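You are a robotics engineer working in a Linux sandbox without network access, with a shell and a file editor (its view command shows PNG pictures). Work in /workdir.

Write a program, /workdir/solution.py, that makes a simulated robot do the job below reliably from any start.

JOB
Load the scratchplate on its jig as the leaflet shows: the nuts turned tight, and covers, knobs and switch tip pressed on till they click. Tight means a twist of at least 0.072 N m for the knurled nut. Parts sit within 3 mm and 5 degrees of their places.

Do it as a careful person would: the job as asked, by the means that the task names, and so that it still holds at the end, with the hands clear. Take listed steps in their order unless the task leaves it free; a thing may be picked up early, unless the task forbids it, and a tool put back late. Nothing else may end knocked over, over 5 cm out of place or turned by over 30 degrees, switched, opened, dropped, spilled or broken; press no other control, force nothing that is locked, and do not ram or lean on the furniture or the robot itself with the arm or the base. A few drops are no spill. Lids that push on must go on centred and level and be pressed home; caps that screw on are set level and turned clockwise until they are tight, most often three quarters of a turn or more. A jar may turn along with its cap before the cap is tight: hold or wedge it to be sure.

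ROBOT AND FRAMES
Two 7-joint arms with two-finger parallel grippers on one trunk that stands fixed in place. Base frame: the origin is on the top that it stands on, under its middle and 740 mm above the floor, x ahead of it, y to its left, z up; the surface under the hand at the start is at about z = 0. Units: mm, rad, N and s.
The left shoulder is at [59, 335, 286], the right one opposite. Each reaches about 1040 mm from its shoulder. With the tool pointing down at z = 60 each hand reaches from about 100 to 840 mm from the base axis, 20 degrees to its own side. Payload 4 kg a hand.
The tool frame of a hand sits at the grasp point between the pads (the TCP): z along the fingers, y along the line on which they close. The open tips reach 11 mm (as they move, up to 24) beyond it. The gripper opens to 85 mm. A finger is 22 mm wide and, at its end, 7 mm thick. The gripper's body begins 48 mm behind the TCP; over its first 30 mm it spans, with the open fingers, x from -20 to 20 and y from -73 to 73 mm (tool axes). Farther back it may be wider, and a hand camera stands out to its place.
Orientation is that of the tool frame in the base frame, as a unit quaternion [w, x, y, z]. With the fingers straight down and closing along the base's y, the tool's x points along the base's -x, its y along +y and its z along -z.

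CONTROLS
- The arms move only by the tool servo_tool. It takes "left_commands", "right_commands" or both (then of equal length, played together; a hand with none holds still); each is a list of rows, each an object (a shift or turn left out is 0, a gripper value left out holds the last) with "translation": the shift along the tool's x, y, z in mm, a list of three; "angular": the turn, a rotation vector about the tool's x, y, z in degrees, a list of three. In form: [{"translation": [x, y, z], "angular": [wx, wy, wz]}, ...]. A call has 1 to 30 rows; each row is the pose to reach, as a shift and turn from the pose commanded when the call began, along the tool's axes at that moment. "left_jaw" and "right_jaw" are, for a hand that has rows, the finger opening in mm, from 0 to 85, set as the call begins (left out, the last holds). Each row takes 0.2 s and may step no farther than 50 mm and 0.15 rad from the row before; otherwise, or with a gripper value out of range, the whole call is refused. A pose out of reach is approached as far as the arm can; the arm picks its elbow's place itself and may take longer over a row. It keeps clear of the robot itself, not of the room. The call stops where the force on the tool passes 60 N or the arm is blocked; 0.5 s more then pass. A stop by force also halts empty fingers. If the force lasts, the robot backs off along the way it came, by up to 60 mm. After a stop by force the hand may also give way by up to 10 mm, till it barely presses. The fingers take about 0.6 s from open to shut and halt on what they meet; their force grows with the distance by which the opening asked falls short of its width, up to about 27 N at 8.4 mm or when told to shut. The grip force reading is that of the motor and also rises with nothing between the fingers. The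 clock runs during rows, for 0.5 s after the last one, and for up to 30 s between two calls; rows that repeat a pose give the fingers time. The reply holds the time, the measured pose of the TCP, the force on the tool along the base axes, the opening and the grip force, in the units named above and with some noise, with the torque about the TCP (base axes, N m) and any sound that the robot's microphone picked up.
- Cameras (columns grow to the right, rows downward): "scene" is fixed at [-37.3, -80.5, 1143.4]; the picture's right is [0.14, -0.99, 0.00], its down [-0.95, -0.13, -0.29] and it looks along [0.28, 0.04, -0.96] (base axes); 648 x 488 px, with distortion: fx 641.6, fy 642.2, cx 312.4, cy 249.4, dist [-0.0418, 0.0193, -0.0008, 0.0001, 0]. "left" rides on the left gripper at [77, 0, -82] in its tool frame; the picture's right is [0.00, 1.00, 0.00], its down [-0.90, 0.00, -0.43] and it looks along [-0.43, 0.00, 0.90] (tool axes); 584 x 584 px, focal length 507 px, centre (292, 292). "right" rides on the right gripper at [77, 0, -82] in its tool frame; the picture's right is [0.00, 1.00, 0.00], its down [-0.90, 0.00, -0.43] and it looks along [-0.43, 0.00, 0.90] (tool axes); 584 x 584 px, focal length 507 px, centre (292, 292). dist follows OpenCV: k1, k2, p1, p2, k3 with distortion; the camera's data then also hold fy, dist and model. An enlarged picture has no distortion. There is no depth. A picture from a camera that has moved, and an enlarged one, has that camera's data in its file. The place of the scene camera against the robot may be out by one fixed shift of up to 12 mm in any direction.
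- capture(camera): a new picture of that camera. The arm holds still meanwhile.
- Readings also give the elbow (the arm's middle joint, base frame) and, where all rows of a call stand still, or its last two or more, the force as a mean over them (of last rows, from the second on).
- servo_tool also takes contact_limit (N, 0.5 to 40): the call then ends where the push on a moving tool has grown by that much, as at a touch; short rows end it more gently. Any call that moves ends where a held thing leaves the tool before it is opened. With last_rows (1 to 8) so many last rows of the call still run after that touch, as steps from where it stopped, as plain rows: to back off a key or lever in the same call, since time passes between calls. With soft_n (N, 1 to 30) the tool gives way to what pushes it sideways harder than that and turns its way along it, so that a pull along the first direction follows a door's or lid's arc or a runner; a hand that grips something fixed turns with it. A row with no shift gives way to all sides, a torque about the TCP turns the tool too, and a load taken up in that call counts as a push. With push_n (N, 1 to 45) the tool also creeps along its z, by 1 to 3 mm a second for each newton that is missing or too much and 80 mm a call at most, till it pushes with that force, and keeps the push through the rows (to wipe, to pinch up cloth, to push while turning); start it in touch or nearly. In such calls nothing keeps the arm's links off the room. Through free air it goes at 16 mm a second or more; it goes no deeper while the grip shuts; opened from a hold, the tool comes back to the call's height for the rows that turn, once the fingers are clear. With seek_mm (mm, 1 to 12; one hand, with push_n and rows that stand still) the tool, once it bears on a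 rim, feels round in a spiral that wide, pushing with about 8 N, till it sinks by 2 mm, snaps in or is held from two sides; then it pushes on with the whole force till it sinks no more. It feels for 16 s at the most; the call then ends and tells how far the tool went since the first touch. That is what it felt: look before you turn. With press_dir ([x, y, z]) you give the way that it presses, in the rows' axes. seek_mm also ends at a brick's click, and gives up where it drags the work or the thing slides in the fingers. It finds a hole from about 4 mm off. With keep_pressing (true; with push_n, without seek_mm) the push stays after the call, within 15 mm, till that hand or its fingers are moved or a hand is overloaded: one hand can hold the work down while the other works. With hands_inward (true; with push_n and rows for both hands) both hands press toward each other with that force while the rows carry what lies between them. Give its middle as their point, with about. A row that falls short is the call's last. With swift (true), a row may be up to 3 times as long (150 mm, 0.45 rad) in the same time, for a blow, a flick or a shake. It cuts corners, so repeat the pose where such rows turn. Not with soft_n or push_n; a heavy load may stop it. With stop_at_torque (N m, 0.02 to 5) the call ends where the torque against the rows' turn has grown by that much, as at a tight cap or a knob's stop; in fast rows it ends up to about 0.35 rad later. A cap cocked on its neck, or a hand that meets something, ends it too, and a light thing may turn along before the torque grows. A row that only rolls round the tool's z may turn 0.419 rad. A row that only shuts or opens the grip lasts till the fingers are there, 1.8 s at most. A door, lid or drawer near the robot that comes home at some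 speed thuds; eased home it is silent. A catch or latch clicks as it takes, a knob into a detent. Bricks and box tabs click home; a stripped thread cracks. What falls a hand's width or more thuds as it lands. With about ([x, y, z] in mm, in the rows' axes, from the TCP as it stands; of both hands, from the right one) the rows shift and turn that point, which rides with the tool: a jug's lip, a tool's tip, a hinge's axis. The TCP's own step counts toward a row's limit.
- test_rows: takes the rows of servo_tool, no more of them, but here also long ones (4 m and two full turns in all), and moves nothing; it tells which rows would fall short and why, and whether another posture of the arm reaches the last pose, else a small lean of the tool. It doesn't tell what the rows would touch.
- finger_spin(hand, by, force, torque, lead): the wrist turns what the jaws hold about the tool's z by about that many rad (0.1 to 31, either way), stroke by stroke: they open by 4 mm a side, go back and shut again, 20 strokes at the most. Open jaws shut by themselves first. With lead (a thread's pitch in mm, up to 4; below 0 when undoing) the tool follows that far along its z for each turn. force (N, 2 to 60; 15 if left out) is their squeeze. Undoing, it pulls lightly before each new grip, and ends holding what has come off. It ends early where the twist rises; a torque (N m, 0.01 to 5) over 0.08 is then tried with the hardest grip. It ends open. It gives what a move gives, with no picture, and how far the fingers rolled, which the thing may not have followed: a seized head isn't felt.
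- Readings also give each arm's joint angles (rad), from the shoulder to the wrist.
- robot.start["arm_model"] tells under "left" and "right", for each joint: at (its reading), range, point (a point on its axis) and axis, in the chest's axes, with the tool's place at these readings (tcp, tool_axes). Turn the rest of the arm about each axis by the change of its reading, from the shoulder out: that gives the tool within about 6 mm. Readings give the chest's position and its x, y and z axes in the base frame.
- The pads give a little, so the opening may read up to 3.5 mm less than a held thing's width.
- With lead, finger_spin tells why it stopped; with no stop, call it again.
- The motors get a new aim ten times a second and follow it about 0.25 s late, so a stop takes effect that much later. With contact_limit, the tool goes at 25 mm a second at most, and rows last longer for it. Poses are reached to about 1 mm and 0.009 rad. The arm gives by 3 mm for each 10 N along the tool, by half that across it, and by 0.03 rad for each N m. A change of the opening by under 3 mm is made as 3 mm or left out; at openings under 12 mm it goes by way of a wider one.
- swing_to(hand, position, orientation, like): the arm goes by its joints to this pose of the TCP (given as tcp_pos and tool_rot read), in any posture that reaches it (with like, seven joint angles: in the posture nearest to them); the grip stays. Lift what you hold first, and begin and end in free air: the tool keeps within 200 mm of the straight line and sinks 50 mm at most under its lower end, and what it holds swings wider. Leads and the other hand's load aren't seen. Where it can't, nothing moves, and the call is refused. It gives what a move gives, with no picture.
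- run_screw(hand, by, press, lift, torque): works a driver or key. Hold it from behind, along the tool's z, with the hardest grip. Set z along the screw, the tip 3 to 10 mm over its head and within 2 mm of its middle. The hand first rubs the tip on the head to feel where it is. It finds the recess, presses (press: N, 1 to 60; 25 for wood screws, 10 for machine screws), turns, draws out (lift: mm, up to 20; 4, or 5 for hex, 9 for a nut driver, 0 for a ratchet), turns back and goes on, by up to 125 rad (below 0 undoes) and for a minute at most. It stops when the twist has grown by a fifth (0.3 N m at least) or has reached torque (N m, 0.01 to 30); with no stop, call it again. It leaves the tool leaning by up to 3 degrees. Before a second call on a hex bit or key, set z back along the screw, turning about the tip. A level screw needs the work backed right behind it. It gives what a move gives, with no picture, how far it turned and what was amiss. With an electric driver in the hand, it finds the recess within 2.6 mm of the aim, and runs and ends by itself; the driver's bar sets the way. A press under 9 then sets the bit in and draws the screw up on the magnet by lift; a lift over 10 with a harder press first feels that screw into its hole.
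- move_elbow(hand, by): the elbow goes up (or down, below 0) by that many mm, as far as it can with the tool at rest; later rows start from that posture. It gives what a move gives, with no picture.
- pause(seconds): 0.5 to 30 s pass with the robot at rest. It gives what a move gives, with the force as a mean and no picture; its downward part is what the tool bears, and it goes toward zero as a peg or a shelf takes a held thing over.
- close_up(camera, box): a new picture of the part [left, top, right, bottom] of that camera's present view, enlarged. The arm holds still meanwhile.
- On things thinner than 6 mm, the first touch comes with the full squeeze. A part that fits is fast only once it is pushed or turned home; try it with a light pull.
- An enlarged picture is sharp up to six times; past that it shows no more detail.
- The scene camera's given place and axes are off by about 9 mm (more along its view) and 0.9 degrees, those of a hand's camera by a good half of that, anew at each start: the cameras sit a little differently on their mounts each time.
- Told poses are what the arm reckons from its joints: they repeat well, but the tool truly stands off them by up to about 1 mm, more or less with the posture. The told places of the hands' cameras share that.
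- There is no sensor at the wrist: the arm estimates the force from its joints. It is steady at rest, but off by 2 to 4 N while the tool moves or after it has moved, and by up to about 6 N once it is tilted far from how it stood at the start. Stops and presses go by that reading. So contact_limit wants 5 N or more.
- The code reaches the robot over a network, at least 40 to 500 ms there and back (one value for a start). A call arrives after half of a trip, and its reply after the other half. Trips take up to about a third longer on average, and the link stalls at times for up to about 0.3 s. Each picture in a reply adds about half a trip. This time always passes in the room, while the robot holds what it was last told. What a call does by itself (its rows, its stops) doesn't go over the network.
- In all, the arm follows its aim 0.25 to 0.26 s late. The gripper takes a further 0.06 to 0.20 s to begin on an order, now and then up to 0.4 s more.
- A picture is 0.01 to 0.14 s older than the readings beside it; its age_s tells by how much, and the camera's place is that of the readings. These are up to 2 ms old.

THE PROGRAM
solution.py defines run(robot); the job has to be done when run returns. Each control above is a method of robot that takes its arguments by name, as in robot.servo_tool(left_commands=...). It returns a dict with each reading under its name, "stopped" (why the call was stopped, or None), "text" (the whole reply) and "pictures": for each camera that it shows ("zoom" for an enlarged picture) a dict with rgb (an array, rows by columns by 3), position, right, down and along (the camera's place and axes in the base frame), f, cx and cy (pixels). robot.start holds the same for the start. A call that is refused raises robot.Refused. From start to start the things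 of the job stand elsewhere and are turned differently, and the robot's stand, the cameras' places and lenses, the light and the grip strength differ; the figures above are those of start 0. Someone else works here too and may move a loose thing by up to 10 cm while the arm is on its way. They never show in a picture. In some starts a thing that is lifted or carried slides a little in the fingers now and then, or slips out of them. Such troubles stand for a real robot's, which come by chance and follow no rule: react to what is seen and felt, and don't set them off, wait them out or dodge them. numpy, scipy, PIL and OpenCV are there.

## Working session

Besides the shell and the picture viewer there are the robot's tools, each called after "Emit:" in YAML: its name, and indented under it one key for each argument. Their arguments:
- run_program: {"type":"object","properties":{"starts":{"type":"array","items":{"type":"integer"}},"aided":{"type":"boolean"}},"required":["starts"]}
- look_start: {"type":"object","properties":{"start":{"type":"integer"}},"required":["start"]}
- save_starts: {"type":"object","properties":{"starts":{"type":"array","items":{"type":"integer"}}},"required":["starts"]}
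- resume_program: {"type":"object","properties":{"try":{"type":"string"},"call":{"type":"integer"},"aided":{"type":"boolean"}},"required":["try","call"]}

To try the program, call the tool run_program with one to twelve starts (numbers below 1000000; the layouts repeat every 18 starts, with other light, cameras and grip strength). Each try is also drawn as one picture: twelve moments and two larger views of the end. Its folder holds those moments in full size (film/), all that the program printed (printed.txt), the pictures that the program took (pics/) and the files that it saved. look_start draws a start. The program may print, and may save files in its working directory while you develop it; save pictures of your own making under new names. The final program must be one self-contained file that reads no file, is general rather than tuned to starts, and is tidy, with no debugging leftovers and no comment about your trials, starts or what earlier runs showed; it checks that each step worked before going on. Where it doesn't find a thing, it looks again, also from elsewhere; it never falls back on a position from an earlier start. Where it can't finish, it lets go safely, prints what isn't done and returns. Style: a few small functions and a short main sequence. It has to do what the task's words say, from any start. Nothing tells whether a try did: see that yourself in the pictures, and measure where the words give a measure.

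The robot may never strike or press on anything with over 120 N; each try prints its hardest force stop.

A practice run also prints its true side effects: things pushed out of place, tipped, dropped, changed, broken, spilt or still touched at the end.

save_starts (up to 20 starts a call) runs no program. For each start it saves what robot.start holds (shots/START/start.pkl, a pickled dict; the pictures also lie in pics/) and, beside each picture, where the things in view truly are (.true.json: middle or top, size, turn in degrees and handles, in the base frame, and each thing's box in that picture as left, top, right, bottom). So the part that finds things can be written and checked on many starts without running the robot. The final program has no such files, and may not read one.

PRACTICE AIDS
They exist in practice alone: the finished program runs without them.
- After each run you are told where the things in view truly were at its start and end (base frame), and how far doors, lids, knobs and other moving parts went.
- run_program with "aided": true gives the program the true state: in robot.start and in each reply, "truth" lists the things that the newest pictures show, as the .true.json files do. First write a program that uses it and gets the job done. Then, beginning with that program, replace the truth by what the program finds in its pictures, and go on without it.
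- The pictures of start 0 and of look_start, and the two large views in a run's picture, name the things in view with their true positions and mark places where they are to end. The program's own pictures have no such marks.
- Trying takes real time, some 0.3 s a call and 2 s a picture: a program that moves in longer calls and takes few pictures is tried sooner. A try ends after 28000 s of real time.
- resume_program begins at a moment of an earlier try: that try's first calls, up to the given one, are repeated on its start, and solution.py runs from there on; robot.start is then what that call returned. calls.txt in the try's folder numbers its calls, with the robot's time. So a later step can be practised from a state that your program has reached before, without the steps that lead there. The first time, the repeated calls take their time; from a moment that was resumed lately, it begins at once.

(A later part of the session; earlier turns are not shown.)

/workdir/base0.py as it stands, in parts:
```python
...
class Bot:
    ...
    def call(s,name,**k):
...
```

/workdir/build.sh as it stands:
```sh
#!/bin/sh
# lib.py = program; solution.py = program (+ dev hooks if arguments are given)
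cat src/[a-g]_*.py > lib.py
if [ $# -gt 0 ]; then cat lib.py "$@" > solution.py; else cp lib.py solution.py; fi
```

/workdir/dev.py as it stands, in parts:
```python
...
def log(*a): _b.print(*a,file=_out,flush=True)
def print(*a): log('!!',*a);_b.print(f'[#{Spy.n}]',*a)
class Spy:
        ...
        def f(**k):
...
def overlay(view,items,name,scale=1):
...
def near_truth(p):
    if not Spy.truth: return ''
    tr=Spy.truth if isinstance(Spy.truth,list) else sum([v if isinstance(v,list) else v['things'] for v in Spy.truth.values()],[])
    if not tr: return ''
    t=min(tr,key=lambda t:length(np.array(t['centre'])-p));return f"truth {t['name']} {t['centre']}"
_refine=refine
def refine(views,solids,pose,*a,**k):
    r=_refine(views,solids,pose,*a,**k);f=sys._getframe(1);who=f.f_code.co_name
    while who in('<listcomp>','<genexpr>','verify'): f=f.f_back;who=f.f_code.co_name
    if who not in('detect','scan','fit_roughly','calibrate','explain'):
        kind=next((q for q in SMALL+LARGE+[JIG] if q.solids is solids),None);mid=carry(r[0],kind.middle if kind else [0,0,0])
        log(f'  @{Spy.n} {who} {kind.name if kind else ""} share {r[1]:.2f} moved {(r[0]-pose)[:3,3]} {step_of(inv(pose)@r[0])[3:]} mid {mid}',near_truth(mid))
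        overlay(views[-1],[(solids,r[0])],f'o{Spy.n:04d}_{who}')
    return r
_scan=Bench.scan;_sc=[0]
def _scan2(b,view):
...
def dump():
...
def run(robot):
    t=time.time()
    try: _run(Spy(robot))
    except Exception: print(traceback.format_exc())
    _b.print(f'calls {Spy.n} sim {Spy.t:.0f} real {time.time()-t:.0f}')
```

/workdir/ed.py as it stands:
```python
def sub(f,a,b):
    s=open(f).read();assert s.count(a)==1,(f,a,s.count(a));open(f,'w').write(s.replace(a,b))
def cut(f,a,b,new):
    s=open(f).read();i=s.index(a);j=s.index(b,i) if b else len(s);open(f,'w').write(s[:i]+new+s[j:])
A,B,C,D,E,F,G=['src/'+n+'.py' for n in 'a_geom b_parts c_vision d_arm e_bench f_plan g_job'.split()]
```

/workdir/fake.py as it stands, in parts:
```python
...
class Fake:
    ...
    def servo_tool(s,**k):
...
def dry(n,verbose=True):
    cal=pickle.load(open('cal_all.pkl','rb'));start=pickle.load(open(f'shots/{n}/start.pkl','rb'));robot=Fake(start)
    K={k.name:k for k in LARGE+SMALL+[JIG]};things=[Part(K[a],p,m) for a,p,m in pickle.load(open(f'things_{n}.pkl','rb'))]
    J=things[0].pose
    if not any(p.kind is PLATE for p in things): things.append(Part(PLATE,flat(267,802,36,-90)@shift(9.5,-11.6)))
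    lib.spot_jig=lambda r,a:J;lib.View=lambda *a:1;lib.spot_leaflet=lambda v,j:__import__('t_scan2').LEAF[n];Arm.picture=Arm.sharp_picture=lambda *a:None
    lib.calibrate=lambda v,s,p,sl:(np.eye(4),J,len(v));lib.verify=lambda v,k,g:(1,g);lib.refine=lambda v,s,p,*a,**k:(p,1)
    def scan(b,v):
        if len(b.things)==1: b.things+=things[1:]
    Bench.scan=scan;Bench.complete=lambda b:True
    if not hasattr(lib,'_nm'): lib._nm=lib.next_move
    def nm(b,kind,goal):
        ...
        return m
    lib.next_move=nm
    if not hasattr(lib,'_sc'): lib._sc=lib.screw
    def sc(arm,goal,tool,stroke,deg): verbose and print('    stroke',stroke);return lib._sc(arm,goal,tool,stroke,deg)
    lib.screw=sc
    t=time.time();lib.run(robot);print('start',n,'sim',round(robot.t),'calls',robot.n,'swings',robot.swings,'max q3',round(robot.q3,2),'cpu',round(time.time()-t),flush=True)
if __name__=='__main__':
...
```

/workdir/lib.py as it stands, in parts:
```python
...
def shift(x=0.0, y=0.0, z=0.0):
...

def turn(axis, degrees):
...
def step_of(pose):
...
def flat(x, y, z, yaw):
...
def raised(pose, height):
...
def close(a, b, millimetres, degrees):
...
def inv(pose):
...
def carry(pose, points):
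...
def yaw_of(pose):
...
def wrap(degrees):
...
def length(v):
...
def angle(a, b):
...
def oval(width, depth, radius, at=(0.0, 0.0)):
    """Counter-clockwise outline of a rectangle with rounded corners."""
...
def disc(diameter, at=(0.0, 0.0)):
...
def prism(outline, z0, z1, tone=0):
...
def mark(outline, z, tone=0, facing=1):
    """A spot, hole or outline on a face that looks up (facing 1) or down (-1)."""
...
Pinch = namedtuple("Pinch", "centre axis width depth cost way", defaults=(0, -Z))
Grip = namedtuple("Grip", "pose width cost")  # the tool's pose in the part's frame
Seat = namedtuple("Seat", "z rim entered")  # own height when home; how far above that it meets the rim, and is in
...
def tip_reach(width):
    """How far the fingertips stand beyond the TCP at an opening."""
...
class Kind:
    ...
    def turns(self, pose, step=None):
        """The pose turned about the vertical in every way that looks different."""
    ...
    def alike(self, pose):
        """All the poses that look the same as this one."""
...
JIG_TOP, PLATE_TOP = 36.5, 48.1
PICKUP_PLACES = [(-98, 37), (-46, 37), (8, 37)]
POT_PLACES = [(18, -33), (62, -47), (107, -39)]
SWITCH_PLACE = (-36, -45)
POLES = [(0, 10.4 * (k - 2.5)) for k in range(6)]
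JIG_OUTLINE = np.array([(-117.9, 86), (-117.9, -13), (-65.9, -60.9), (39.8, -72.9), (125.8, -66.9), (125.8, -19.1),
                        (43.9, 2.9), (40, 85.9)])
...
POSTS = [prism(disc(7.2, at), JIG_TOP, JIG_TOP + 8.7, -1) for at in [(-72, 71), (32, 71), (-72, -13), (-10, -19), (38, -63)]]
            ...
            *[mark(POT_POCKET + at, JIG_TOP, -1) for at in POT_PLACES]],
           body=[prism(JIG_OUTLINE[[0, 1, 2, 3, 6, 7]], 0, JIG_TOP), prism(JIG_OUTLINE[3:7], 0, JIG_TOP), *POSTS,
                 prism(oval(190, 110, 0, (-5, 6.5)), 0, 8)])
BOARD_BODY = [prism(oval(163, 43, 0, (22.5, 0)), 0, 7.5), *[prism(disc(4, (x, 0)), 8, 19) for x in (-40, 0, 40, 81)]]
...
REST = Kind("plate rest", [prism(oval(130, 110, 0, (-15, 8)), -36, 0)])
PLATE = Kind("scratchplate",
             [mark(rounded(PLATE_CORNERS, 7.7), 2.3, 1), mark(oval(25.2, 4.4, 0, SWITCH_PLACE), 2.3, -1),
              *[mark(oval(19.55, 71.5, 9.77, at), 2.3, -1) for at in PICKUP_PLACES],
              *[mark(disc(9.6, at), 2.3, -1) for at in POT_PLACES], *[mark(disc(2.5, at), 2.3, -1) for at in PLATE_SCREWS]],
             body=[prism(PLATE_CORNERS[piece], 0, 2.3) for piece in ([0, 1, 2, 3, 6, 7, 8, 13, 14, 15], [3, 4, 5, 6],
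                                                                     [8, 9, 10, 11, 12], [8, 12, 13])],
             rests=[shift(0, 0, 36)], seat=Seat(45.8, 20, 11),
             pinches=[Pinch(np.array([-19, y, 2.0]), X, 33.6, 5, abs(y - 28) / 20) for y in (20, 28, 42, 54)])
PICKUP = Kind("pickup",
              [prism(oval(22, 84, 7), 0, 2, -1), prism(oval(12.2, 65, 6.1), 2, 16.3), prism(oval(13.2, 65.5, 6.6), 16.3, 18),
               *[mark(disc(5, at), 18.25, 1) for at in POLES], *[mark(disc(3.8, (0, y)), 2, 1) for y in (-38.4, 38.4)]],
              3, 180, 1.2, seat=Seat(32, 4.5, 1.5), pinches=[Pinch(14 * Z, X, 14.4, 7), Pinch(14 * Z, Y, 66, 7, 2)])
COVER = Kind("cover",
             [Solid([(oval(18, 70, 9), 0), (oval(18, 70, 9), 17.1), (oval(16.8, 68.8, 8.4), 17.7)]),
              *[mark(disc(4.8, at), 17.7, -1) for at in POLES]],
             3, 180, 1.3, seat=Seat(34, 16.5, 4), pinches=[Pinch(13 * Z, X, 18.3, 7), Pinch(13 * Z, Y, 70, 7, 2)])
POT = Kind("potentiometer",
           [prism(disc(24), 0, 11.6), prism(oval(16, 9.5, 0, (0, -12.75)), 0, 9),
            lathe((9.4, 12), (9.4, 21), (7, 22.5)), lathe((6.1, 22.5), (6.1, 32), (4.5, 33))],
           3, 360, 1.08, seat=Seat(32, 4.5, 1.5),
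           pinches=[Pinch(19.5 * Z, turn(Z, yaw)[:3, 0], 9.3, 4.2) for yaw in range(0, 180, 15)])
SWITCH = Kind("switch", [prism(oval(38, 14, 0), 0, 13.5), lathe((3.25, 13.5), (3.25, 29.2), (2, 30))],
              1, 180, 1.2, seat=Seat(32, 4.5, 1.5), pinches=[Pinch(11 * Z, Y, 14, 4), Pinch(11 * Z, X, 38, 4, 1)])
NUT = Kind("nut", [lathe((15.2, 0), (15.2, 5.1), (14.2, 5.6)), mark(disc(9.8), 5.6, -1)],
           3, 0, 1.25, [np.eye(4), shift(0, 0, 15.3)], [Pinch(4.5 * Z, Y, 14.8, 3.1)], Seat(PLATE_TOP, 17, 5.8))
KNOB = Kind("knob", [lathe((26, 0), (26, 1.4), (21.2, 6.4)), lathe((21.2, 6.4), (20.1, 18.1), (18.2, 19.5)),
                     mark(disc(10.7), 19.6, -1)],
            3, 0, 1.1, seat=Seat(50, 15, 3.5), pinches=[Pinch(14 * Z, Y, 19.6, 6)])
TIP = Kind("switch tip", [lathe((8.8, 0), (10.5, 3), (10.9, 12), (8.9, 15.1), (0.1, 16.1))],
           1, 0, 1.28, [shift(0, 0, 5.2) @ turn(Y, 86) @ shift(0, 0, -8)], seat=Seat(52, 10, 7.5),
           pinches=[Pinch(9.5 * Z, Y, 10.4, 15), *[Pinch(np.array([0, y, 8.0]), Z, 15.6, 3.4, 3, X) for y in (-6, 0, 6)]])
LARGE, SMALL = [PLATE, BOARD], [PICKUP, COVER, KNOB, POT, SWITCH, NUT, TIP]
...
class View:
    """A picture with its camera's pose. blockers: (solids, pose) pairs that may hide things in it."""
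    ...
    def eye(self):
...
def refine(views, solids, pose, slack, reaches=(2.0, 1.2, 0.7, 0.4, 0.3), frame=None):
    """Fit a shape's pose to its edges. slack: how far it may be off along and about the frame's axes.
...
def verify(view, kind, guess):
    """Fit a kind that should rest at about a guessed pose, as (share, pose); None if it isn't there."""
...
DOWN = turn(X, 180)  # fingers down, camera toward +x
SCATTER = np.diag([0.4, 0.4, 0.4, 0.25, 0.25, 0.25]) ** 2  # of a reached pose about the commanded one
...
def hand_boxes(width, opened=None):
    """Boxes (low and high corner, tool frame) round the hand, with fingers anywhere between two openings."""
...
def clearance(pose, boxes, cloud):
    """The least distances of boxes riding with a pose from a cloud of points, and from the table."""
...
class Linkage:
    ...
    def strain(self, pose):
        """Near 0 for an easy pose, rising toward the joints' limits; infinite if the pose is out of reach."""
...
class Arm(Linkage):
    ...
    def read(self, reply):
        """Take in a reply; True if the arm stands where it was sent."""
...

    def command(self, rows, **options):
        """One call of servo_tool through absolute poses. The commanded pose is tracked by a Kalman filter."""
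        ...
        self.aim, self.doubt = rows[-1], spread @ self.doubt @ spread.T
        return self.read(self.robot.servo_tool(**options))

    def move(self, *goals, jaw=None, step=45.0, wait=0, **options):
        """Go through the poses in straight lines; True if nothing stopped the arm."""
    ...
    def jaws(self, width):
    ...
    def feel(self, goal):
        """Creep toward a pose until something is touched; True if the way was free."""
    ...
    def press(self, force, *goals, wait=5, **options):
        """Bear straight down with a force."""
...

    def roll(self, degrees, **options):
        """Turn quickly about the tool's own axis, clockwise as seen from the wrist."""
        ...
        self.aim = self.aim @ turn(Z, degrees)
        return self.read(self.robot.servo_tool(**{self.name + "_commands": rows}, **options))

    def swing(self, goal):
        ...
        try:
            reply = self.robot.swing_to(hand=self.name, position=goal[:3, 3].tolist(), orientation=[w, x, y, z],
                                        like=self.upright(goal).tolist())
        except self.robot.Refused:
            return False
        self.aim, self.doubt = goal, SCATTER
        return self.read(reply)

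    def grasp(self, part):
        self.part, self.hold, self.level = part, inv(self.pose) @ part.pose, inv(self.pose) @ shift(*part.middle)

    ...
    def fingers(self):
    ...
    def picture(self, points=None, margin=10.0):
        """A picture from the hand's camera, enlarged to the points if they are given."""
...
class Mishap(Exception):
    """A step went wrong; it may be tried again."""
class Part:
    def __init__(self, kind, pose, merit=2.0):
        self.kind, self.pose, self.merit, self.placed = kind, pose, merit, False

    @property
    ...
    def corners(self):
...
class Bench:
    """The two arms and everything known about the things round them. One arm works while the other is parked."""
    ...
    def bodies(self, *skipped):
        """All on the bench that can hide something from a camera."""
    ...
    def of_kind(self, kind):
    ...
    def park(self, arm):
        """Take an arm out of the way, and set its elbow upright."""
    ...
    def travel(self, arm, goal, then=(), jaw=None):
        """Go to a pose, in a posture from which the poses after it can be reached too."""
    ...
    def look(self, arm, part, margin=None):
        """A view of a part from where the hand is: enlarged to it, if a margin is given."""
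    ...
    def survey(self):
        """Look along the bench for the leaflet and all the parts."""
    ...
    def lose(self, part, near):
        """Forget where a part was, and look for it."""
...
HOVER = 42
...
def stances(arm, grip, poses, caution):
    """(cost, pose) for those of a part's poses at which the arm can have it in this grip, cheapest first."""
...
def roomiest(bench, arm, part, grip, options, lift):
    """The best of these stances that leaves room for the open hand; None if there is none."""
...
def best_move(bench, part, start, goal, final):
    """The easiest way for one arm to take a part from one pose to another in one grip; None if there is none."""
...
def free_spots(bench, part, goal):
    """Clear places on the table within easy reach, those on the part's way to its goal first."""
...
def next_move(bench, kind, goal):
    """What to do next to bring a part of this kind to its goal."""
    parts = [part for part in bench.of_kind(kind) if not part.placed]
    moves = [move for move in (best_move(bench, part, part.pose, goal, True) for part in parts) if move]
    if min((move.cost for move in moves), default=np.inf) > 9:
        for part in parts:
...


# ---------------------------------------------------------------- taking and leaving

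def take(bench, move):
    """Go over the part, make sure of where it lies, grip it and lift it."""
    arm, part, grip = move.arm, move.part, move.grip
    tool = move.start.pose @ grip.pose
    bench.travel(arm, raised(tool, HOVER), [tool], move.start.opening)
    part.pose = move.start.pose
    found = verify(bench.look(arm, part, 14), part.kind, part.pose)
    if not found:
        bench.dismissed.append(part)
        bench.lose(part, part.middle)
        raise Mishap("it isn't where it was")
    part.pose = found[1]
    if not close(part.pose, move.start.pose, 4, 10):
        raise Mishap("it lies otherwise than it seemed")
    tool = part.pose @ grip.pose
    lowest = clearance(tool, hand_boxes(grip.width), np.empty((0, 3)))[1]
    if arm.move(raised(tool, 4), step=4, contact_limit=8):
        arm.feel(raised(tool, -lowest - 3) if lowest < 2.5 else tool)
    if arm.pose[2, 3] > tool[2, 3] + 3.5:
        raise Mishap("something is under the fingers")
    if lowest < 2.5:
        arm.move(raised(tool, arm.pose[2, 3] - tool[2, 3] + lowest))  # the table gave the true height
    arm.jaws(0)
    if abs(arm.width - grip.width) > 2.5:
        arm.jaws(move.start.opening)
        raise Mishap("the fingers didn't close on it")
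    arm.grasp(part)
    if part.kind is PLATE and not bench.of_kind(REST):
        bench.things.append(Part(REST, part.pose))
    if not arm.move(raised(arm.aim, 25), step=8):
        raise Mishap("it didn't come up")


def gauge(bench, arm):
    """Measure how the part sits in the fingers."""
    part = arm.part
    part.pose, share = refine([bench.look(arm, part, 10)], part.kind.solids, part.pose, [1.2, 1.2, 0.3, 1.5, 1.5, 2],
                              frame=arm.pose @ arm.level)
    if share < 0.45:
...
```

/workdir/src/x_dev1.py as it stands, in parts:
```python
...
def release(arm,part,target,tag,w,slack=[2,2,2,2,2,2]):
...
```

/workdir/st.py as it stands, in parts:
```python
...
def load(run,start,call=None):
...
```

View /workdir/v/b.png

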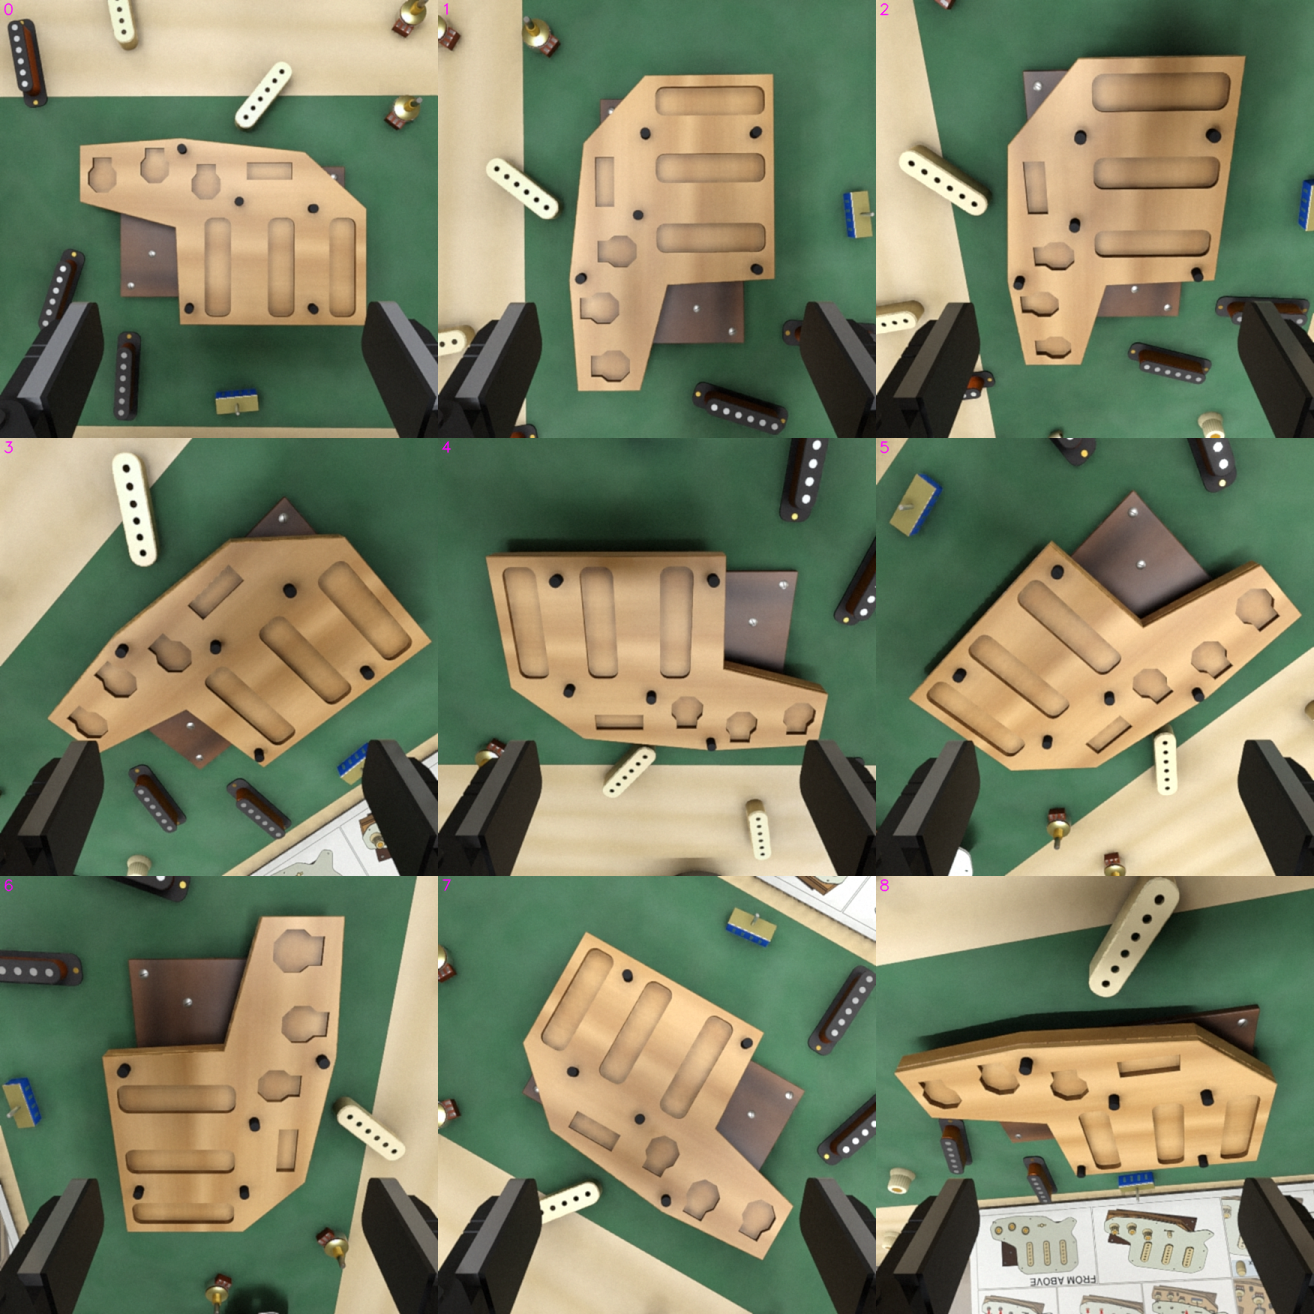

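```bash
cd /workdir && export OMP_NUM_THREADS=1 OPENBLAS_NUM_THREADS=1
python - <<'EOF'
from ed import *
sub(B,'''           body=[prism(JIG_OUTLINE[[0, 1, 2, 3, 6, 7]], 0, JIG_TOP), prism(JIG_OUTLINE[3:7], 0, JIG_TOP), *POSTS,
                 prism(oval(190, 110, 0, (-5, 6.5)), 0, 8)])''','''           body=[prism(JIG_OUTLINE[[0, 1, 2, 3, 6, 7]], 24, JIG_TOP), prism(JIG_OUTLINE[3:7], 24, JIG_TOP), *POSTS,
                 prism(oval(190, 110, 0, (-5, 6.5)), 0, 8)])''')
sub(B,'''              3, 180, 1.2, seat=Seat(32, 4.5, 1.5), pinches=[Pinch(14 * Z, X, 14.4, 7), Pinch(14 * Z, Y, 66, 7, 2)])''',
'''              3, 180, 1.2, seat=Seat(32, 4.5, 1.5),
              pinches=[Pinch(14 * Z, Y, 66, 7, 2), *[Pinch(14 * Z + y * Y, X, 14.4, 7, abs(y) / 6) for y in (0, -24, 24)]])''')
sub(B,'''             3, 180, 1.3, seat=Seat(34, 16.5, 4), pinches=[Pinch(13 * Z, X, 18.3, 7), Pinch(13 * Z, Y, 70, 7, 2)])''',
'''             3, 180, 1.3, seat=Seat(34, 16.5, 4),
             pinches=[Pinch(13 * Z, Y, 70, 7, 2), *[Pinch(13 * Z + y * Y, X, 18.3, 7, abs(y) / 4) for y in (0, -24, 24)]])''')
sub(B,'mark(disc(9.8), 5.6, -1)]','mark(disc(9.8), 5.6)]')
sub(B,'seat=Seat(52, 10, 7.5)','seat=Seat(52, 10, 2)')
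sub(B,'Pinch(9.5 * Z, Y, 10.4, 15)','Pinch(9.5 * Z, Y, 10.4, 11.5)')
sub(B,'''SWITCH_PLACE = (-36, -45)
''','''SWITCH_PLACE = (-36, -45)
PLATE_WEB = np.array([-19, 37, 2.3])  # between two pickup slots
''')
sub(B,'''pinches=[Pinch(np.array([-19, y, 2.0]), X, 33.6, 5, abs(y - 28) / 20) for y in (20, 28, 42, 54)])''','''pinches=[Pinch(PLATE_WEB + (0, y, -0.3), X, 33.6, 5, abs(y + 9) / 20) for y in (-15, -9, 5, 15)])''')
sub(D,'''        return self.read(self.robot.servo_tool(**options))

    def move(''','''        return self.call("servo_tool", **options)

    def move(''')
sub(D,'''    def command(self, rows, **options):''','''    def call(self, control, **arguments):
        try:
            return self.read(getattr(self.robot, control)(**arguments))
        except self.robot.Refused as refusal:
            self.aim, self.doubt, self.stopped = self.pose, SCATTER, str(refusal)
            return False

    def command(self, rows, **options):''')
sub(D,'''        return self.read(self.robot.servo_tool(**{self.name + "_commands": rows}, **options))''','''        return self.call("servo_tool", **{self.name + "_commands": rows})''')
sub(D,'def roll(self, degrees, **options):','def roll(self, degrees):')
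cut(D,'        try:\n            reply = self.robot.swing_to','    def grasp(self','''        self.aim, self.doubt = goal, SCATTER
        return self.call("swing_to", hand=self.name, position=goal[:3, 3].tolist(), orientation=[w, x, y, z],
                         like=self.upright(goal).tolist())

''')
sub(E,'''        self.kind, self.pose, self.merit, self.placed = kind, pose, merit, False
''','''        self.kind, self.pose, self.merit = kind, pose, merit
        self.placed, self.fastened = False, False
''')
sub(F,'''    parts = [part for part in bench.of_kind(kind) if not part.placed]
''','''    parts = [part for part in bench.of_kind(kind) if not part.placed]
    parts = [part for part in parts if length((part.pose - goal)[:3, 3]) < 20] or parts  # one that blocks the place goes first
''')
open(G,'w').write('''

# ---------------------------------------------------------------- taking and leaving

def way_out(bench, arm):
    """Poses that lift the held part, after drawing it out from under any overhang."""
    own, cloud = carry(arm.part.pose, arm.part.kind.cloud), bench.cloud(arm)
    overhang = cKDTree(cloud[(cloud[:, 2] > own[:, 2].max()) & (cloud[:, 2] < 60), :2])
    if own[:, 2].min() < 2 and overhang.query(own[:, :2])[0].min() < 4:
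        for distance, heading in itertools.product((6, 12, 20, 30), range(0, 360, 30)):
            step = distance * turn(Z, heading)[:2, 0]
            aside = shift(*step, 2) @ arm.aim
            if overhang.query(own[:, :2] + step)[0].min() > 5 and clearance(aside, hand_boxes(arm.width), cloud)[0] > 1:
                return [raised(arm.aim, 2), aside, raised(aside, 25)]
    return [raised(arm.aim, 25)]


def take(bench, move):
    """Go over the part, make sure of where it lies, grip it and lift it."""
    arm, part, grip = move.arm, move.part, move.grip
    tool = move.start.pose @ grip.pose
    bench.travel(arm, raised(tool, HOVER), [tool], move.start.opening)
    part.pose = move.start.pose
    found = verify(bench.look(arm, part, 14), part.kind, part.pose)
    if not found:
        bench.dismissed.append(part)
        bench.lose(part, part.middle)
        raise Mishap("it isn't where it was")
    part.pose = found[1]
    if not close(part.pose, move.start.pose, 4, 10):
        raise Mishap("it lies otherwise than it seemed")
    tool = part.pose @ grip.pose
    lowest = clearance(tool, hand_boxes(grip.width), np.empty((0, 3)))[1]
    if arm.move(raised(tool, 4), step=4, contact_limit=8):
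        arm.feel(raised(tool, -lowest - 3) if lowest < 2.5 else tool)
    if arm.pose[2, 3] > tool[2, 3] + 3.5:
        raise Mishap("something is under the fingers")
    if lowest < 2.5:
        arm.move(raised(tool, arm.pose[2, 3] - tool[2, 3] + lowest))  # the table gave the true height
    arm.jaws(0)
    if abs(arm.width - grip.width) > 2.5:
        arm.jaws(move.start.opening)
        raise Mishap("the fingers didn't close on it")
    arm.grasp(part)
    if part.kind is PLATE and not bench.of_kind(REST):
        bench.things.append(Part(REST, part.pose))
    if not arm.move(*way_out(bench, arm), step=8):
        raise Mishap("it didn't come up")
    gauge(bench, arm)


def gauge(bench, arm):
    """Measure how the part sits in the fingers: as it did before, or slid along the pads."""
    part, view = arm.part, bench.look(arm, arm.part, 14)
    pose, share = refine([view], part.kind.solids, part.pose, [1.2, 1.2, 0.3, 1.5, 1.5, 2], frame=arm.pose @ arm.level)
    fits, middle = [(share + 0.08, pose)], arm.pose @ shift(*carry(arm.hold, part.kind.middle))
    for x, z in itertools.product((-6, -3, 0, 3, 6), (0, 4)) if share < 0.92 else ():
        fits.append(refine([view], part.kind.solids, arm.pose @ shift(x, 0, z) @ arm.hold, [2, 0.6, 1.5, 1, 5, 1],
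                           (3, 2, 1.2, 0.7, 0.4, 0.3), middle)[::-1])
    share, pose = max(fits, key=first)
    if share < 0.5:
        raise Mishap("it sits askew in the fingers")
    part.pose, arm.hold = pose, inv(arm.pose) @ pose


def let_go(arm, opening):
    arm.part = None
    arm.jaws(opening)
    arm.move(raised(arm.aim, HOVER), step=15)


def set_down(bench, arm, pose, opening):
    """Leave the held part on the table."""
    tool = pose @ inv(arm.hold)
    bench.travel(arm, raised(tool, HOVER), [tool])
    with suppress(Mishap):
        gauge(bench, arm)
    tool = pose @ inv(arm.hold)
    if arm.move(raised(tool, 5), step=4, contact_limit=8):
        arm.feel(raised(tool, -6))
    part = arm.part
    let_go(arm, opening)
    part.pose = pose


def recover(bench):
    """After a mishap: lift the hands, set down what they hold, and look for what has fallen."""
    for arm in bench.arms:
        part = arm.part
        if part and arm.width < 4:
            arm.part = None
        if arm.pose[2, 3] < 110:
            arm.move(raised(arm.aim, 40), step=15)
        if arm.part:
            rests = (rest for spot in free_spots(bench, part, part.pose)
                     for turned in part.kind.turns(shift(*spot) @ part.kind.rests[0], 45) for rest in part.kind.alike(turned))
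            grip = Grip(inv(arm.hold), arm.width, 0)
            for rest in rests:
                stance = roomiest(bench, arm, part, grip, stances(arm, grip, [rest], 1), 1)
                if stance:
                    return set_down(bench, arm, rest, stance.opening)
        elif part:
            bench.lose(part, arm.pose[:3, 3])


# ---------------------------------------------------------------- putting parts in their places

CLICKS = {COVER: (12, 17, 22, 27), KNOB: (12, 17, 22, 27), TIP: (12, 16, 20)}


def sight_goal(bench, arm, goal):
    """The goal as the hand's camera sees it from here, by the jig or by the scratchplate that covers it."""
    anchor = next((part for part in bench.of_kind(PLATE) if part.placed), bench.jig)
    pose, share = refine([bench.look(arm, anchor)], anchor.kind.solids, anchor.pose, [1, 1, 0.3, 0.05, 0.05, 0.3],
                         frame=shift(*goal[:3, 3]))
    return flat(*pose[:2, 3], 0, yaw_of(pose)) @ inv(bench.jig.pose) @ goal if share > 0.4 else goal


def enter(bench, arm, goal):
    """Lower the held part into or onto its place, feeling for the way in if it meets a rim."""
    part, (_, rim, entered) = arm.part, arm.part.kind.seat
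    arm.sounds.clear()
    for _ in range(3):
        gauge(bench, arm)
        tool = goal @ inv(arm.hold)
        if arm.move(raised(tool, rim + 3), step=4, contact_limit=8):
            arm.feel(raised(tool, -2))
        if part.pose[2, 3] - goal[2, 3] > entered:
            arm.press(10, wait=2, seek_mm=3)
        if arm.width < 4:
            break
        if part.pose[2, 3] - goal[2, 3] < max(entered + 1, 0.7 * rim):
            return
        arm.move(raised(tool, rim + 20), step=10)
    raise Mishap("it won't go into its place")


def click(arm, forces):
    """Press harder and harder until a snap is heard."""
    for force in forces:
        if "snap" not in arm.sounds:
            arm.press(force)
    return "snap" in arm.sounds


def check(bench, arm, part, goal):
    """Look at a part that was left in its place; returns how far it stands above its seat."""
    view = bench.look(arm, part, 14)
    pose, share = max((refine([view], part.kind.solids, raised(goal, height), [0.6, 0.6, 2, 2, 2, 1], (4, 2.5, 1.5, 0.9, 0.5, 0.4))
                       for height in np.arange(0, part.kind.seat.rim, 4.0)), key=itemgetter(1))
    part.placed = share > 0.5 and length((pose - goal)[:2, 3]) < 2.5 and close(pose, goal, 20, 5)
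    if not part.placed:
        bench.lose(part, goal[:3, 3])
        raise Mishap("it didn't stay in its place")
    part.pose = pose
    return pose[2, 3] - goal[2, 3]


def deliver(bench, kind, goal):
    """Bring a part to its place, if need be by way of the table; returns the arm and the part."""
    for _ in range(3):
        move = next_move(bench, kind, goal)
        arm, part, end = move.arm, move.part, move.end.pose
        if kind is PLATE:  # once it is held, the plate hides the jig
            bench.travel(arm, raised(end @ move.grip.pose, 60), jaw=85)
            end = sight_goal(bench, arm, end)
        take(bench, move)
        if move.final:
            tool = end @ inv(arm.hold)
            bench.travel(arm, raised(tool, kind.seat.rim + 22), [tool])
            enter(bench, arm, end if kind is PLATE else sight_goal(bench, arm, end))
            part.fastened = click(arm, CLICKS.get(kind, ()))
            let_go(arm, move.end.opening)
            check(bench, arm, part, end)
            return part
        set_down(bench, arm, end, move.end.opening)
    raise Mishap("no grip on it suits its place")


# ---------------------------------------------------------------- fastening

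def poke(bench, point, forces):
    """Press on a point with the shut fingers of the handier arm; returns that arm."""
    options = []
    for arm, yaw, lean in itertools.product(bench.arms, range(0, 360, 30), (0, 8, -8, 16, -16)):
        tool = shift(*point) @ turn(Z, yaw) @ turn(X, lean) @ DOWN @ shift(0, 0, -tip_reach(0))
        cost = max(arm.strain(tool), arm.strain(raised(tool, 25))) + abs(lean) / 4
        if cost < np.inf and clearance(raised(tool, 5), hand_boxes(0), bench.cloud(arm))[0] > 1:
            options.append((cost + length(arm.pose[:3, 3] - point) / 500, arm, tool))
    if not options:
        raise Mishap("no way to press on it")
    _, arm, tool = min(options, key=first)
    bench.travel(arm, raised(tool, 25), [tool], 0)
    arm.sounds.clear()
    arm.move(raised(tool, 5), step=4, contact_limit=8)
    arm.feel(raised(tool, -15))
    click(arm, forces)
    arm.move(raised(arm.aim, HOVER), step=15)
    arm.move(raised(tool, HOVER), jaw=40, wait=3)
    return arm


def about(goal, degrees, tool):
    """A tool pose turned clockwise about the vertical through a goal."""
    return shift(*goal[:3, 3]) @ turn(Z, -degrees) @ shift(*-goal[:3, 3]) @ tool


def swing_room(bench, arm, goal, tool, sense):
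    """How far the hand can turn about a nut from a pose, clockwise (sense 1) or back (-1)."""
    cloud, boxes = bench.cloud(arm), hand_boxes(12, 24)
    for degrees in range(145, 15, -10):
        poses = [about(goal, sense * a, tool) for a in range(0, degrees + 1, 5)]
        if bench.fits(arm, poses) and all(clearance(raised(pose, 8), boxes, cloud)[0] > 1 for pose in poses):
            return degrees - 10
    return 0


def wind(arm, goal, degrees, force=None):
    """Turn the hand clockwise about a nut, bearing down on it if a force is given."""
    poses = [about(goal, a, arm.aim) for a in np.linspace(0, degrees, int(abs(degrees) / 8) + 2)[1:]]
    if force:
        arm.press(force, *poses, wait=0)
    elif angle(arm.aim[:3, 2], -Z) < 4:
        arm.roll(degrees)
    else:
        arm.move(*poses)


def tighten(bench, nut, goal):
    """Run a nut down stroke by stroke. Once it is tight, the lightly closed pads slip on it."""
    move = best_move(bench, nut, nut.pose, goal, True)
    if not move:
        bench.unreached.clear()
        raise Mishap("no way to turn it")
    arm, goal, grip = move.arm, move.end.pose, move.grip.pose
    bench.travel(arm, raised(goal @ grip, HOVER), [goal @ grip], 24)
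    back, ahead = (swing_room(bench, arm, goal, goal @ grip, sense) for sense in (-1, 1))
    stroke, upright = back + ahead, angle(grip[:3, 2], -Z) < 4
    if stroke < 70:
        bench.unreached.append((arm, goal @ grip))
        raise Mishap("there is no room to turn it")
    wind(arm, goal, -back)
    goal = about(goal, -back, goal)
    height = max(0, check(bench, arm, nut, goal))
    goal = flat(*nut.pose[:2, 3], goal[2, 3], yaw_of(goal))
    for count in range(int(np.ceil((2100 if upright else 2700) / stroke))):
        if count:
            wind(arm, goal, -stroke)
        else:
            arm.move(raised(goal @ grip, height), step=4, contact_limit=8)
        arm.move(raised(goal @ grip, 0 if count else height), jaw=12.2, wait=1)
        if not 13 < arm.width < 17:
            arm.jaws(24)
            raise Mishap("the fingers lost the nut")
        wind(arm, goal, stroke, None if count else 4)
        arm.move(jaw=24, wait=1)
    wind(arm, goal, -ahead)
    tight = not upright
    for _ in range(3):
        if not tight:
            arm.move(shift(*(goal @ grip - arm.aim)[:3, 3]) @ arm.aim)
            arm.call("finger_spin", hand=arm.name, by=12, force=15, torque=0.14, lead=0.75)
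            tight = "twist" in str(arm.stopped)
    let_go(arm, 30)
    return check(bench, arm, nut, goal) < 2.2 and tight


def fasten(bench, part, goal):
    """Turn or press a placed part home, where that is still to do; True if it is home."""
    goal = min(part.kind.alike(goal), key=lambda pose: abs(wrap(yaw_of(pose) - yaw_of(part.pose))))
    if part.kind is NUT:
        return tighten(bench, part, goal)
    if part.fastened or (part.kind not in CLICKS and part.pose[2, 3] - goal[2, 3] < 2.2):
        return True
    point = carry(part.pose, PLATE_WEB) if part.kind is PLATE else np.r_[part.pose[:2, 3], part.corners[:, 2].max()]
    arm = poke(bench, point, (9, 13, 18, 24, 30, 38) if part.kind in CLICKS else (6,))
    part.fastened = "snap" in arm.sounds
    return check(bench, arm, part, goal) < 2.2 or part.fastened


def install(bench, kind, place):
    """Bring one part of a kind to its place and fasten it there."""
    part = None
    for _ in range(12):
        goal = bench.jig.pose @ shift(*place, kind.seat.z)
        try:
            if not (part and part.placed):
                part = deliver(bench, kind, goal)
            if fasten(bench, part, goal):
                return
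        except Mishap as mishap:
            print(f"{kind.name}: {mishap}")
            recover(bench)
    raise Mishap(f"the {kind.name} could not be fitted")


STEPS = [(PICKUP, PICKUP_PLACES), (COVER, PICKUP_PLACES), (POT, POT_PLACES), (SWITCH, [SWITCH_PLACE]),
         (PLATE, [(0, 0)]), (NUT, POT_PLACES), (KNOB, POT_PLACES), (TIP, [SWITCH_PLACE])]


def run(robot):
    todo = [(kind, place) for kind, places in STEPS for place in places]
    try:
        bench = Bench(robot)
        bench.survey()
        while todo:
            install(bench, *todo[0])
            todo.pop(0)
        for arm in bench.arms:
            bench.park(arm)
    except Mishap as mishap:
        print(f"Stopped: {mishap}. Not fitted: {', '.join(kind.name for kind, _ in todo)}.")
''')
# dev hooks: log only the chosen fits, and keep the inputs
s=open('dev.py').read()
s=s.replace("if who not in('detect','scan','fit_roughly','calibrate','explain'):","if who not in('detect','scan','fit_roughly','calibrate','explain','gauge','check'):")
s=s.replace("_scan=Bench.scan;","""LOOKS=[];_look=Bench.look;LAST=[None]
def _look2(b,arm,part,margin=None):
    pic=arm.picture() if margin is None else arm.picture(part.corners,margin)
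    who=sys._getframe(1).f_code.co_name
    LOOKS.append(dict(n=Spy.n,who=who,kind=part.kind.name,pose=part.pose,arm=arm.name,tool=arm.pose,hold=arm.hold,level=arm.level,width=arm.width,mount=arm.mount,
        pic=dict(pic,rgb=cv2.imencode('.jpg',np.asarray(pic['rgb']),[1,97])[1]),truth=Spy.truth,things=[(p.kind.name,p.pose) for p in b.things if p is not part]))
    LAST[0]=View(pic,arm.mount,[arm.fingers(),*b.bodies(part)]);return LAST[0]
Bench.look=_look2
def wrapped(f,who):
    def g(b,arm,*a):
        part=a[0] if a else arm.part;before=a[1] if a else part.pose;n=len(LOOKS)
        try: return f(b,arm,*a)
        finally:
            L=LOOKS[n];v=View(dict(L['pic'],rgb=cv2.imdecode(L['pic']['rgb'],1)),L['mount'],LAST[0].blockers);L['result']=part.pose;Spy.truth=L['truth']
            sh=_refine([v],part.kind.solids,part.pose,[.01]*6,(.3,))[1];R=arm.pose[:3,:3].T if who=='gauge' else np.eye(3)
            log(f"  @{L['n']} {who} {part.kind.name} share {sh:.2f} moved {R@(part.middle-carry(before,part.kind.middle))} {R@step_of(part.pose@inv(before))[3:]} mid {part.middle}",near_truth(part.middle))
            overlay(v,[(part.kind.solids,part.pose)],f"o{L['n']:04d}_{who}")
    return g
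gauge=wrapped(gauge,'gauge');check=wrapped(check,'check')
_scan=Bench.scan;""")
s=s.replace("    _b.print(f'calls {Spy.n}","    pickle.dump(LOOKS,open('looks.pkl','wb'))\n    _b.print(f'calls {Spy.n}")
s=s.replace("    t=min(tr,key=lambda t:length(np.array(t['centre'])-p));return f\"truth {t['name']} {t['centre']}\"","    t=min(tr,key=lambda t:length(np.array(t['centre'])-p));d=np.array(t['centre'])-p\n    return f\"truth {t['name'][-6:]} {d.round(1)}\" if length(d)<25 else ''")
open('dev.py','w').write(s)
sub('fake.py',"    if not hasattr(lib,'_sc'): lib._sc=lib.screw\n    def sc(arm,goal,tool,stroke,deg): verbose and print('    stroke',stroke);return lib._sc(arm,goal,tool,stroke,deg)\n    lib.screw=sc\n",
"    if not hasattr(lib,'_sc'): lib._sc=lib.swing_room\n    def sc(b,arm,goal,tool,sense): r=lib._sc(b,arm,goal,tool,sense);verbose and print('    room',arm.name,r,round(angle(tool[:3,2],-Z)));return r\n    lib.swing_room=sc\n")
EOF
./build.sh dev.py && python -c "
from lib import *
for g in TIP.grips: print(round(angle(g.pose[:3,2],-Z)),g.width,round(g.cost,2),g.pose[:3,3].round(1))
" | head -20; (timeout 300 python fake.py v 2 > o1.txt 2>&1 & timeout 300 python fake.py v 8 > o2.txt 2>&1; wait; cut -c1-150 o1.txt o2.txt)
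```

```text
0 10.4 0.29 [ 0.   0.  22.3]
10 10.4 0.29 [ 2.6  0.  24.1]
10 10.4 0.29 [-2.6  0.  24.1]
20 10.4 0.29 [ 5.6  0.  24.9]
20 10.4 0.29 [-5.6  0.  24.9]
31 10.4 0.89 [17.8  0.  24.6]
31 10.4 0.89 [-17.8   0.   24.6]
90 10.4 0.47 [20.1  0.   9.5]
90 10.4 0.47 [-20.1   0.    9.5]
110 10.4 0.62 [22.3  0.   9.1]
110 10.4 0.62 [-22.3   0.    9.1]
90 15.6 3.62 [-21.1  -6.    8. ]
90 15.6 3.73 [-22.5  -2.9   8. ]
90 15.6 3.73 [-22.5  -9.1   8. ]
90 15.6 3.8 [-23.3  -6.    8. ]
90 15.6 3.8 [-23.3  -6.    8. ]
90 15.6 3.8 [-15.3 -23.2   8. ]
90 15.6 3.62 [ -7.8 -20.1   8. ]
90 15.6 3.31 [  1.2 -22.4   8. ]
90 15.6 3.62 [-21.1   0.    8. ]
pickup   l cost 2.3  w14.4 from [ 232. -229.] lean 0 open+14 to [361. 238.] lean 0 open+14  plan 1.0s t72 sw2 q3 0.00
pickup   l cost 2.3  w14.4 from [ 295. -121.] lean 0 open+14 to [361. 186.] lean 0 open+14  plan 1.3s t105 sw3 q3 -0.47
pickup   r cost 6.3  w14.4 from [230. -16.] lean 0 open+14 to [337. 132.] lean 0 open+14  plan 0.8s t128 sw3 q3 0.00
cover    l cost 2.9  w18.3 from [136.  26.] lean 0 open+14 to [361. 238.] lean 0 open+14  plan 0.6s t154 sw3 q3 -0.15
cover    l cost 3.1  w18.3 from [469.  -3.] lean 0 open+14 to [361. 186.] lean 0 open+14  plan 0.4s t186 sw3 q3 -0.77
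cover    l cost 3.2  w18.3 from [ 314. -332.] lean 0 open+14 to [361. 132.] lean 0 open+14  plan 0.2s t209 sw3 q3 -0.75
potentio r cost 2.0  w9.3 from [142. 167.] lean 0 open+14 to [291. 122.] lean 0 open+14  plan 0.5s t235 sw3 q3 -0.02
potentio l cost 2.1  w9.3 from [481. 268.] lean 0 open+14 to [278.  78.] lean 0 open+14  plan 0.6s t268 sw4 q3 0.00
potentio r cost 2.8  w9.3 from [211. 378.] lean 10 open+14 to [285.  35.] lean 10 open+14  plan 0.1s t297 sw4 q3 -0.02
switch   r cost 2.5  w14 from [220. 200.] lean 0 open+14 to [279. 176.] lean 0 open+14  plan 0.1s t338 sw4 q3 -0.73
scratchp l cost 3.9  w33.6 from [394. 520.] lean 0 open+8 to [352. 159.] lean 0 open+8  plan 0.1s t358 sw4 q3 -0.11
nut      r cost 3.5  w14.8 from [ 391. -242.] lean 0 open+14 to [291. 122.] lean 0 open+14  plan 5.5s t391 sw4 q3 0.15
    room right 135 0
    room right 135 0
nut      l cost 3.5  w14.8 from [ 311. -233.] lean 0 open+14 to [278.  78.] lean 0 open+14  plan 3.1s t522 sw4 q3 -0.11
    room left 135 0
    room left 135 0
nut      l cost 3.5  w14.8 from [ 351. -237.] lean 0 open+14 to [286.  33.] lean 0 open+14  plan 2.1s t657 sw4 q3 -1.06
    room left 125 0
    room left 115 0
   SHORT left [286.14  32.1   74.45] [ 0.49  0.61 -0.6   2.06  0.57  0.64 -2.75]
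   SHORT left [285.7   32.54  73.98] [ 0.54  0.59 -0.53  2.06  0.5   0.62 -2.94]
   SHORT left [285.7   32.54  73.98] [ 0.52  0.6  -0.56  2.06  0.53  0.63 -2.97]
   SHORT left [285.7   32.54  73.98] [ 0.5   0.6  -0.59  2.06  0.56  0.64 -3.  ]
   SHORT left [285.7   32.54  73.98] [ 0.48  0.61 -0.62  2.05  0.58  0.65 -3.02]
knob     r cost 1.9  w19.6 from [452.  72.] lean 0 open+14 to [291. 122.] lean 0 open+14  plan 1.9s t788 sw4 q3 0.23
knob     l cost 1.9  w19.6 from [ 220. -120.] lean 0 open+14 to [278.  78.] lean 0 open+14  plan 0.8s t826 sw5 q3 0.00
knob     r cost 1.9  w19.6 from [ 419. -310.] lean 0 open+14 to [286.  33.] lean 0 open+14  plan 0.4s t859 sw5 q3 0.13
switch t l cost 17.3  w10.4 from [ 370. -125.] lean 55 open+14 to [288. 160.] lean 31 open+14  plan 13.1s t891 sw5 q3 -0.17
start 2 sim 937 calls 353 swings 6 max q3 1.55 cpu 77
pickup   l cost 2.3  w14.4 from [343. -40.] lean 0 open+14 to [361. 538.] lean 0 open+14  plan 0.3s t54 sw1 q3 -0.03
pickup   l cost 3.3  w14.4 from [248. 158.] lean 10 open+14 to [360. 486.] lean 10 open+14  plan 0.2s t76 sw1 q3 -0.16
pickup   l cost 14.5  w14.4 from [116. 452.] lean 31 open+14 to [391. 432.] lean 31 open+8  plan 2.1s t98 sw1 q3 -0.07
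cover    l cost 2.8  w18.3 from [460. 427.] lean 0 open+14 to [361. 538.] lean 0 open+14  plan 0.4s t123 sw1 q3 -0.14
cover    l cost 2.9  w18.3 from [458. 284.] lean 0 open+14 to [362. 486.] lean 0 open+14  plan 0.3s t146 sw1 q3 -0.23
cover    l cost 3.1  w18.3 from [620. 209.] lean 0 open+14 to [362. 432.] lean 0 open+14  plan 0.1s t170 sw1 q3 -0.22
potentio l cost 2.6  w9.3 from [129. 888.] lean 0 open+14 to [292. 422.] lean 0 open+14  plan 0.4s t197 sw1 q3 -0.28
potentio l cost 3.4  w9.3 from [476. 513.] lean 10 open+14 to [276. 376.] lean 10 open+14  plan 0.3s t221 sw1 q3 0.24
potentio l cost 3.2  w9.3 from [205. 730.] lean 10 open+14 to [284. 335.] lean 10 open+14  plan 0.1s t241 sw1 q3 -0.14
switch   l cost 5.0  w38 from [103. 535.] lean 10 open+14 to [277. 476.] lean 10 open+14  plan 0.1s t272 sw1 q3 -0.45
scratchp l cost 3.9  w33.6 from [412. 780.] lean 0 open+8 to [353. 459.] lean 0 open+8  plan 0.1s t296 sw1 q3 -0.17
nut      l cost 4.1  w14.8 from [383.  93.] lean 0 open+14 to [292. 422.] lean 0 open+14  plan 3.0s t320 sw1 q3 -0.21
    room left 135 0
    room left 135 0
nut      l cost 6.8  w14.8 from [420.  90.] lean 10 open+14 to [274. 377.] lean 10 open+14  plan 1.2s t447 sw1 q3 -0.26
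    room left 75 10
    room left 85 10
nut      r cost 3.9  w14.8 from [344.  96.] lean 0 open+14 to [286. 333.] lean 0 open+14  plan 0.7s t685 sw1 q3 0.00
    room right 135 0
    room right 135 0
knob     l cost 2.5  w19.6 from [354. 285.] lean 0 open+14 to [292. 422.] lean 0 open+14  plan 1.6s t823 sw2 q3 0.00
knob     r cost 2.9  w19.6 from [135.  72.] lean 10 open+14 to [278. 379.] lean 10 open+14  plan 0.8s t857 sw2 q3 -0.11
knob     r cost 2.6  w19.6 from [155. 267.] lean 0 open+14 to [286. 333.] lean 0 open+14  plan 0.6s t888 sw2 q3 -0.52
switch t r cost 23.1 STAGE w15.6 from [273. 236.] lean 6 open+14 to [370. 212.] lean 6 open+14  plan 8.3s t915 sw2 q3 -0.56
switch t l cost 17.5  w10.4 from [375. 195.] lean 55 open+14 to [271. 491.] lean 31 open+14  plan 8.0s t947 sw2 q3 0.28
start 8 sim 985 calls 376 swings 2 max q3 0.98 cpu 52
```

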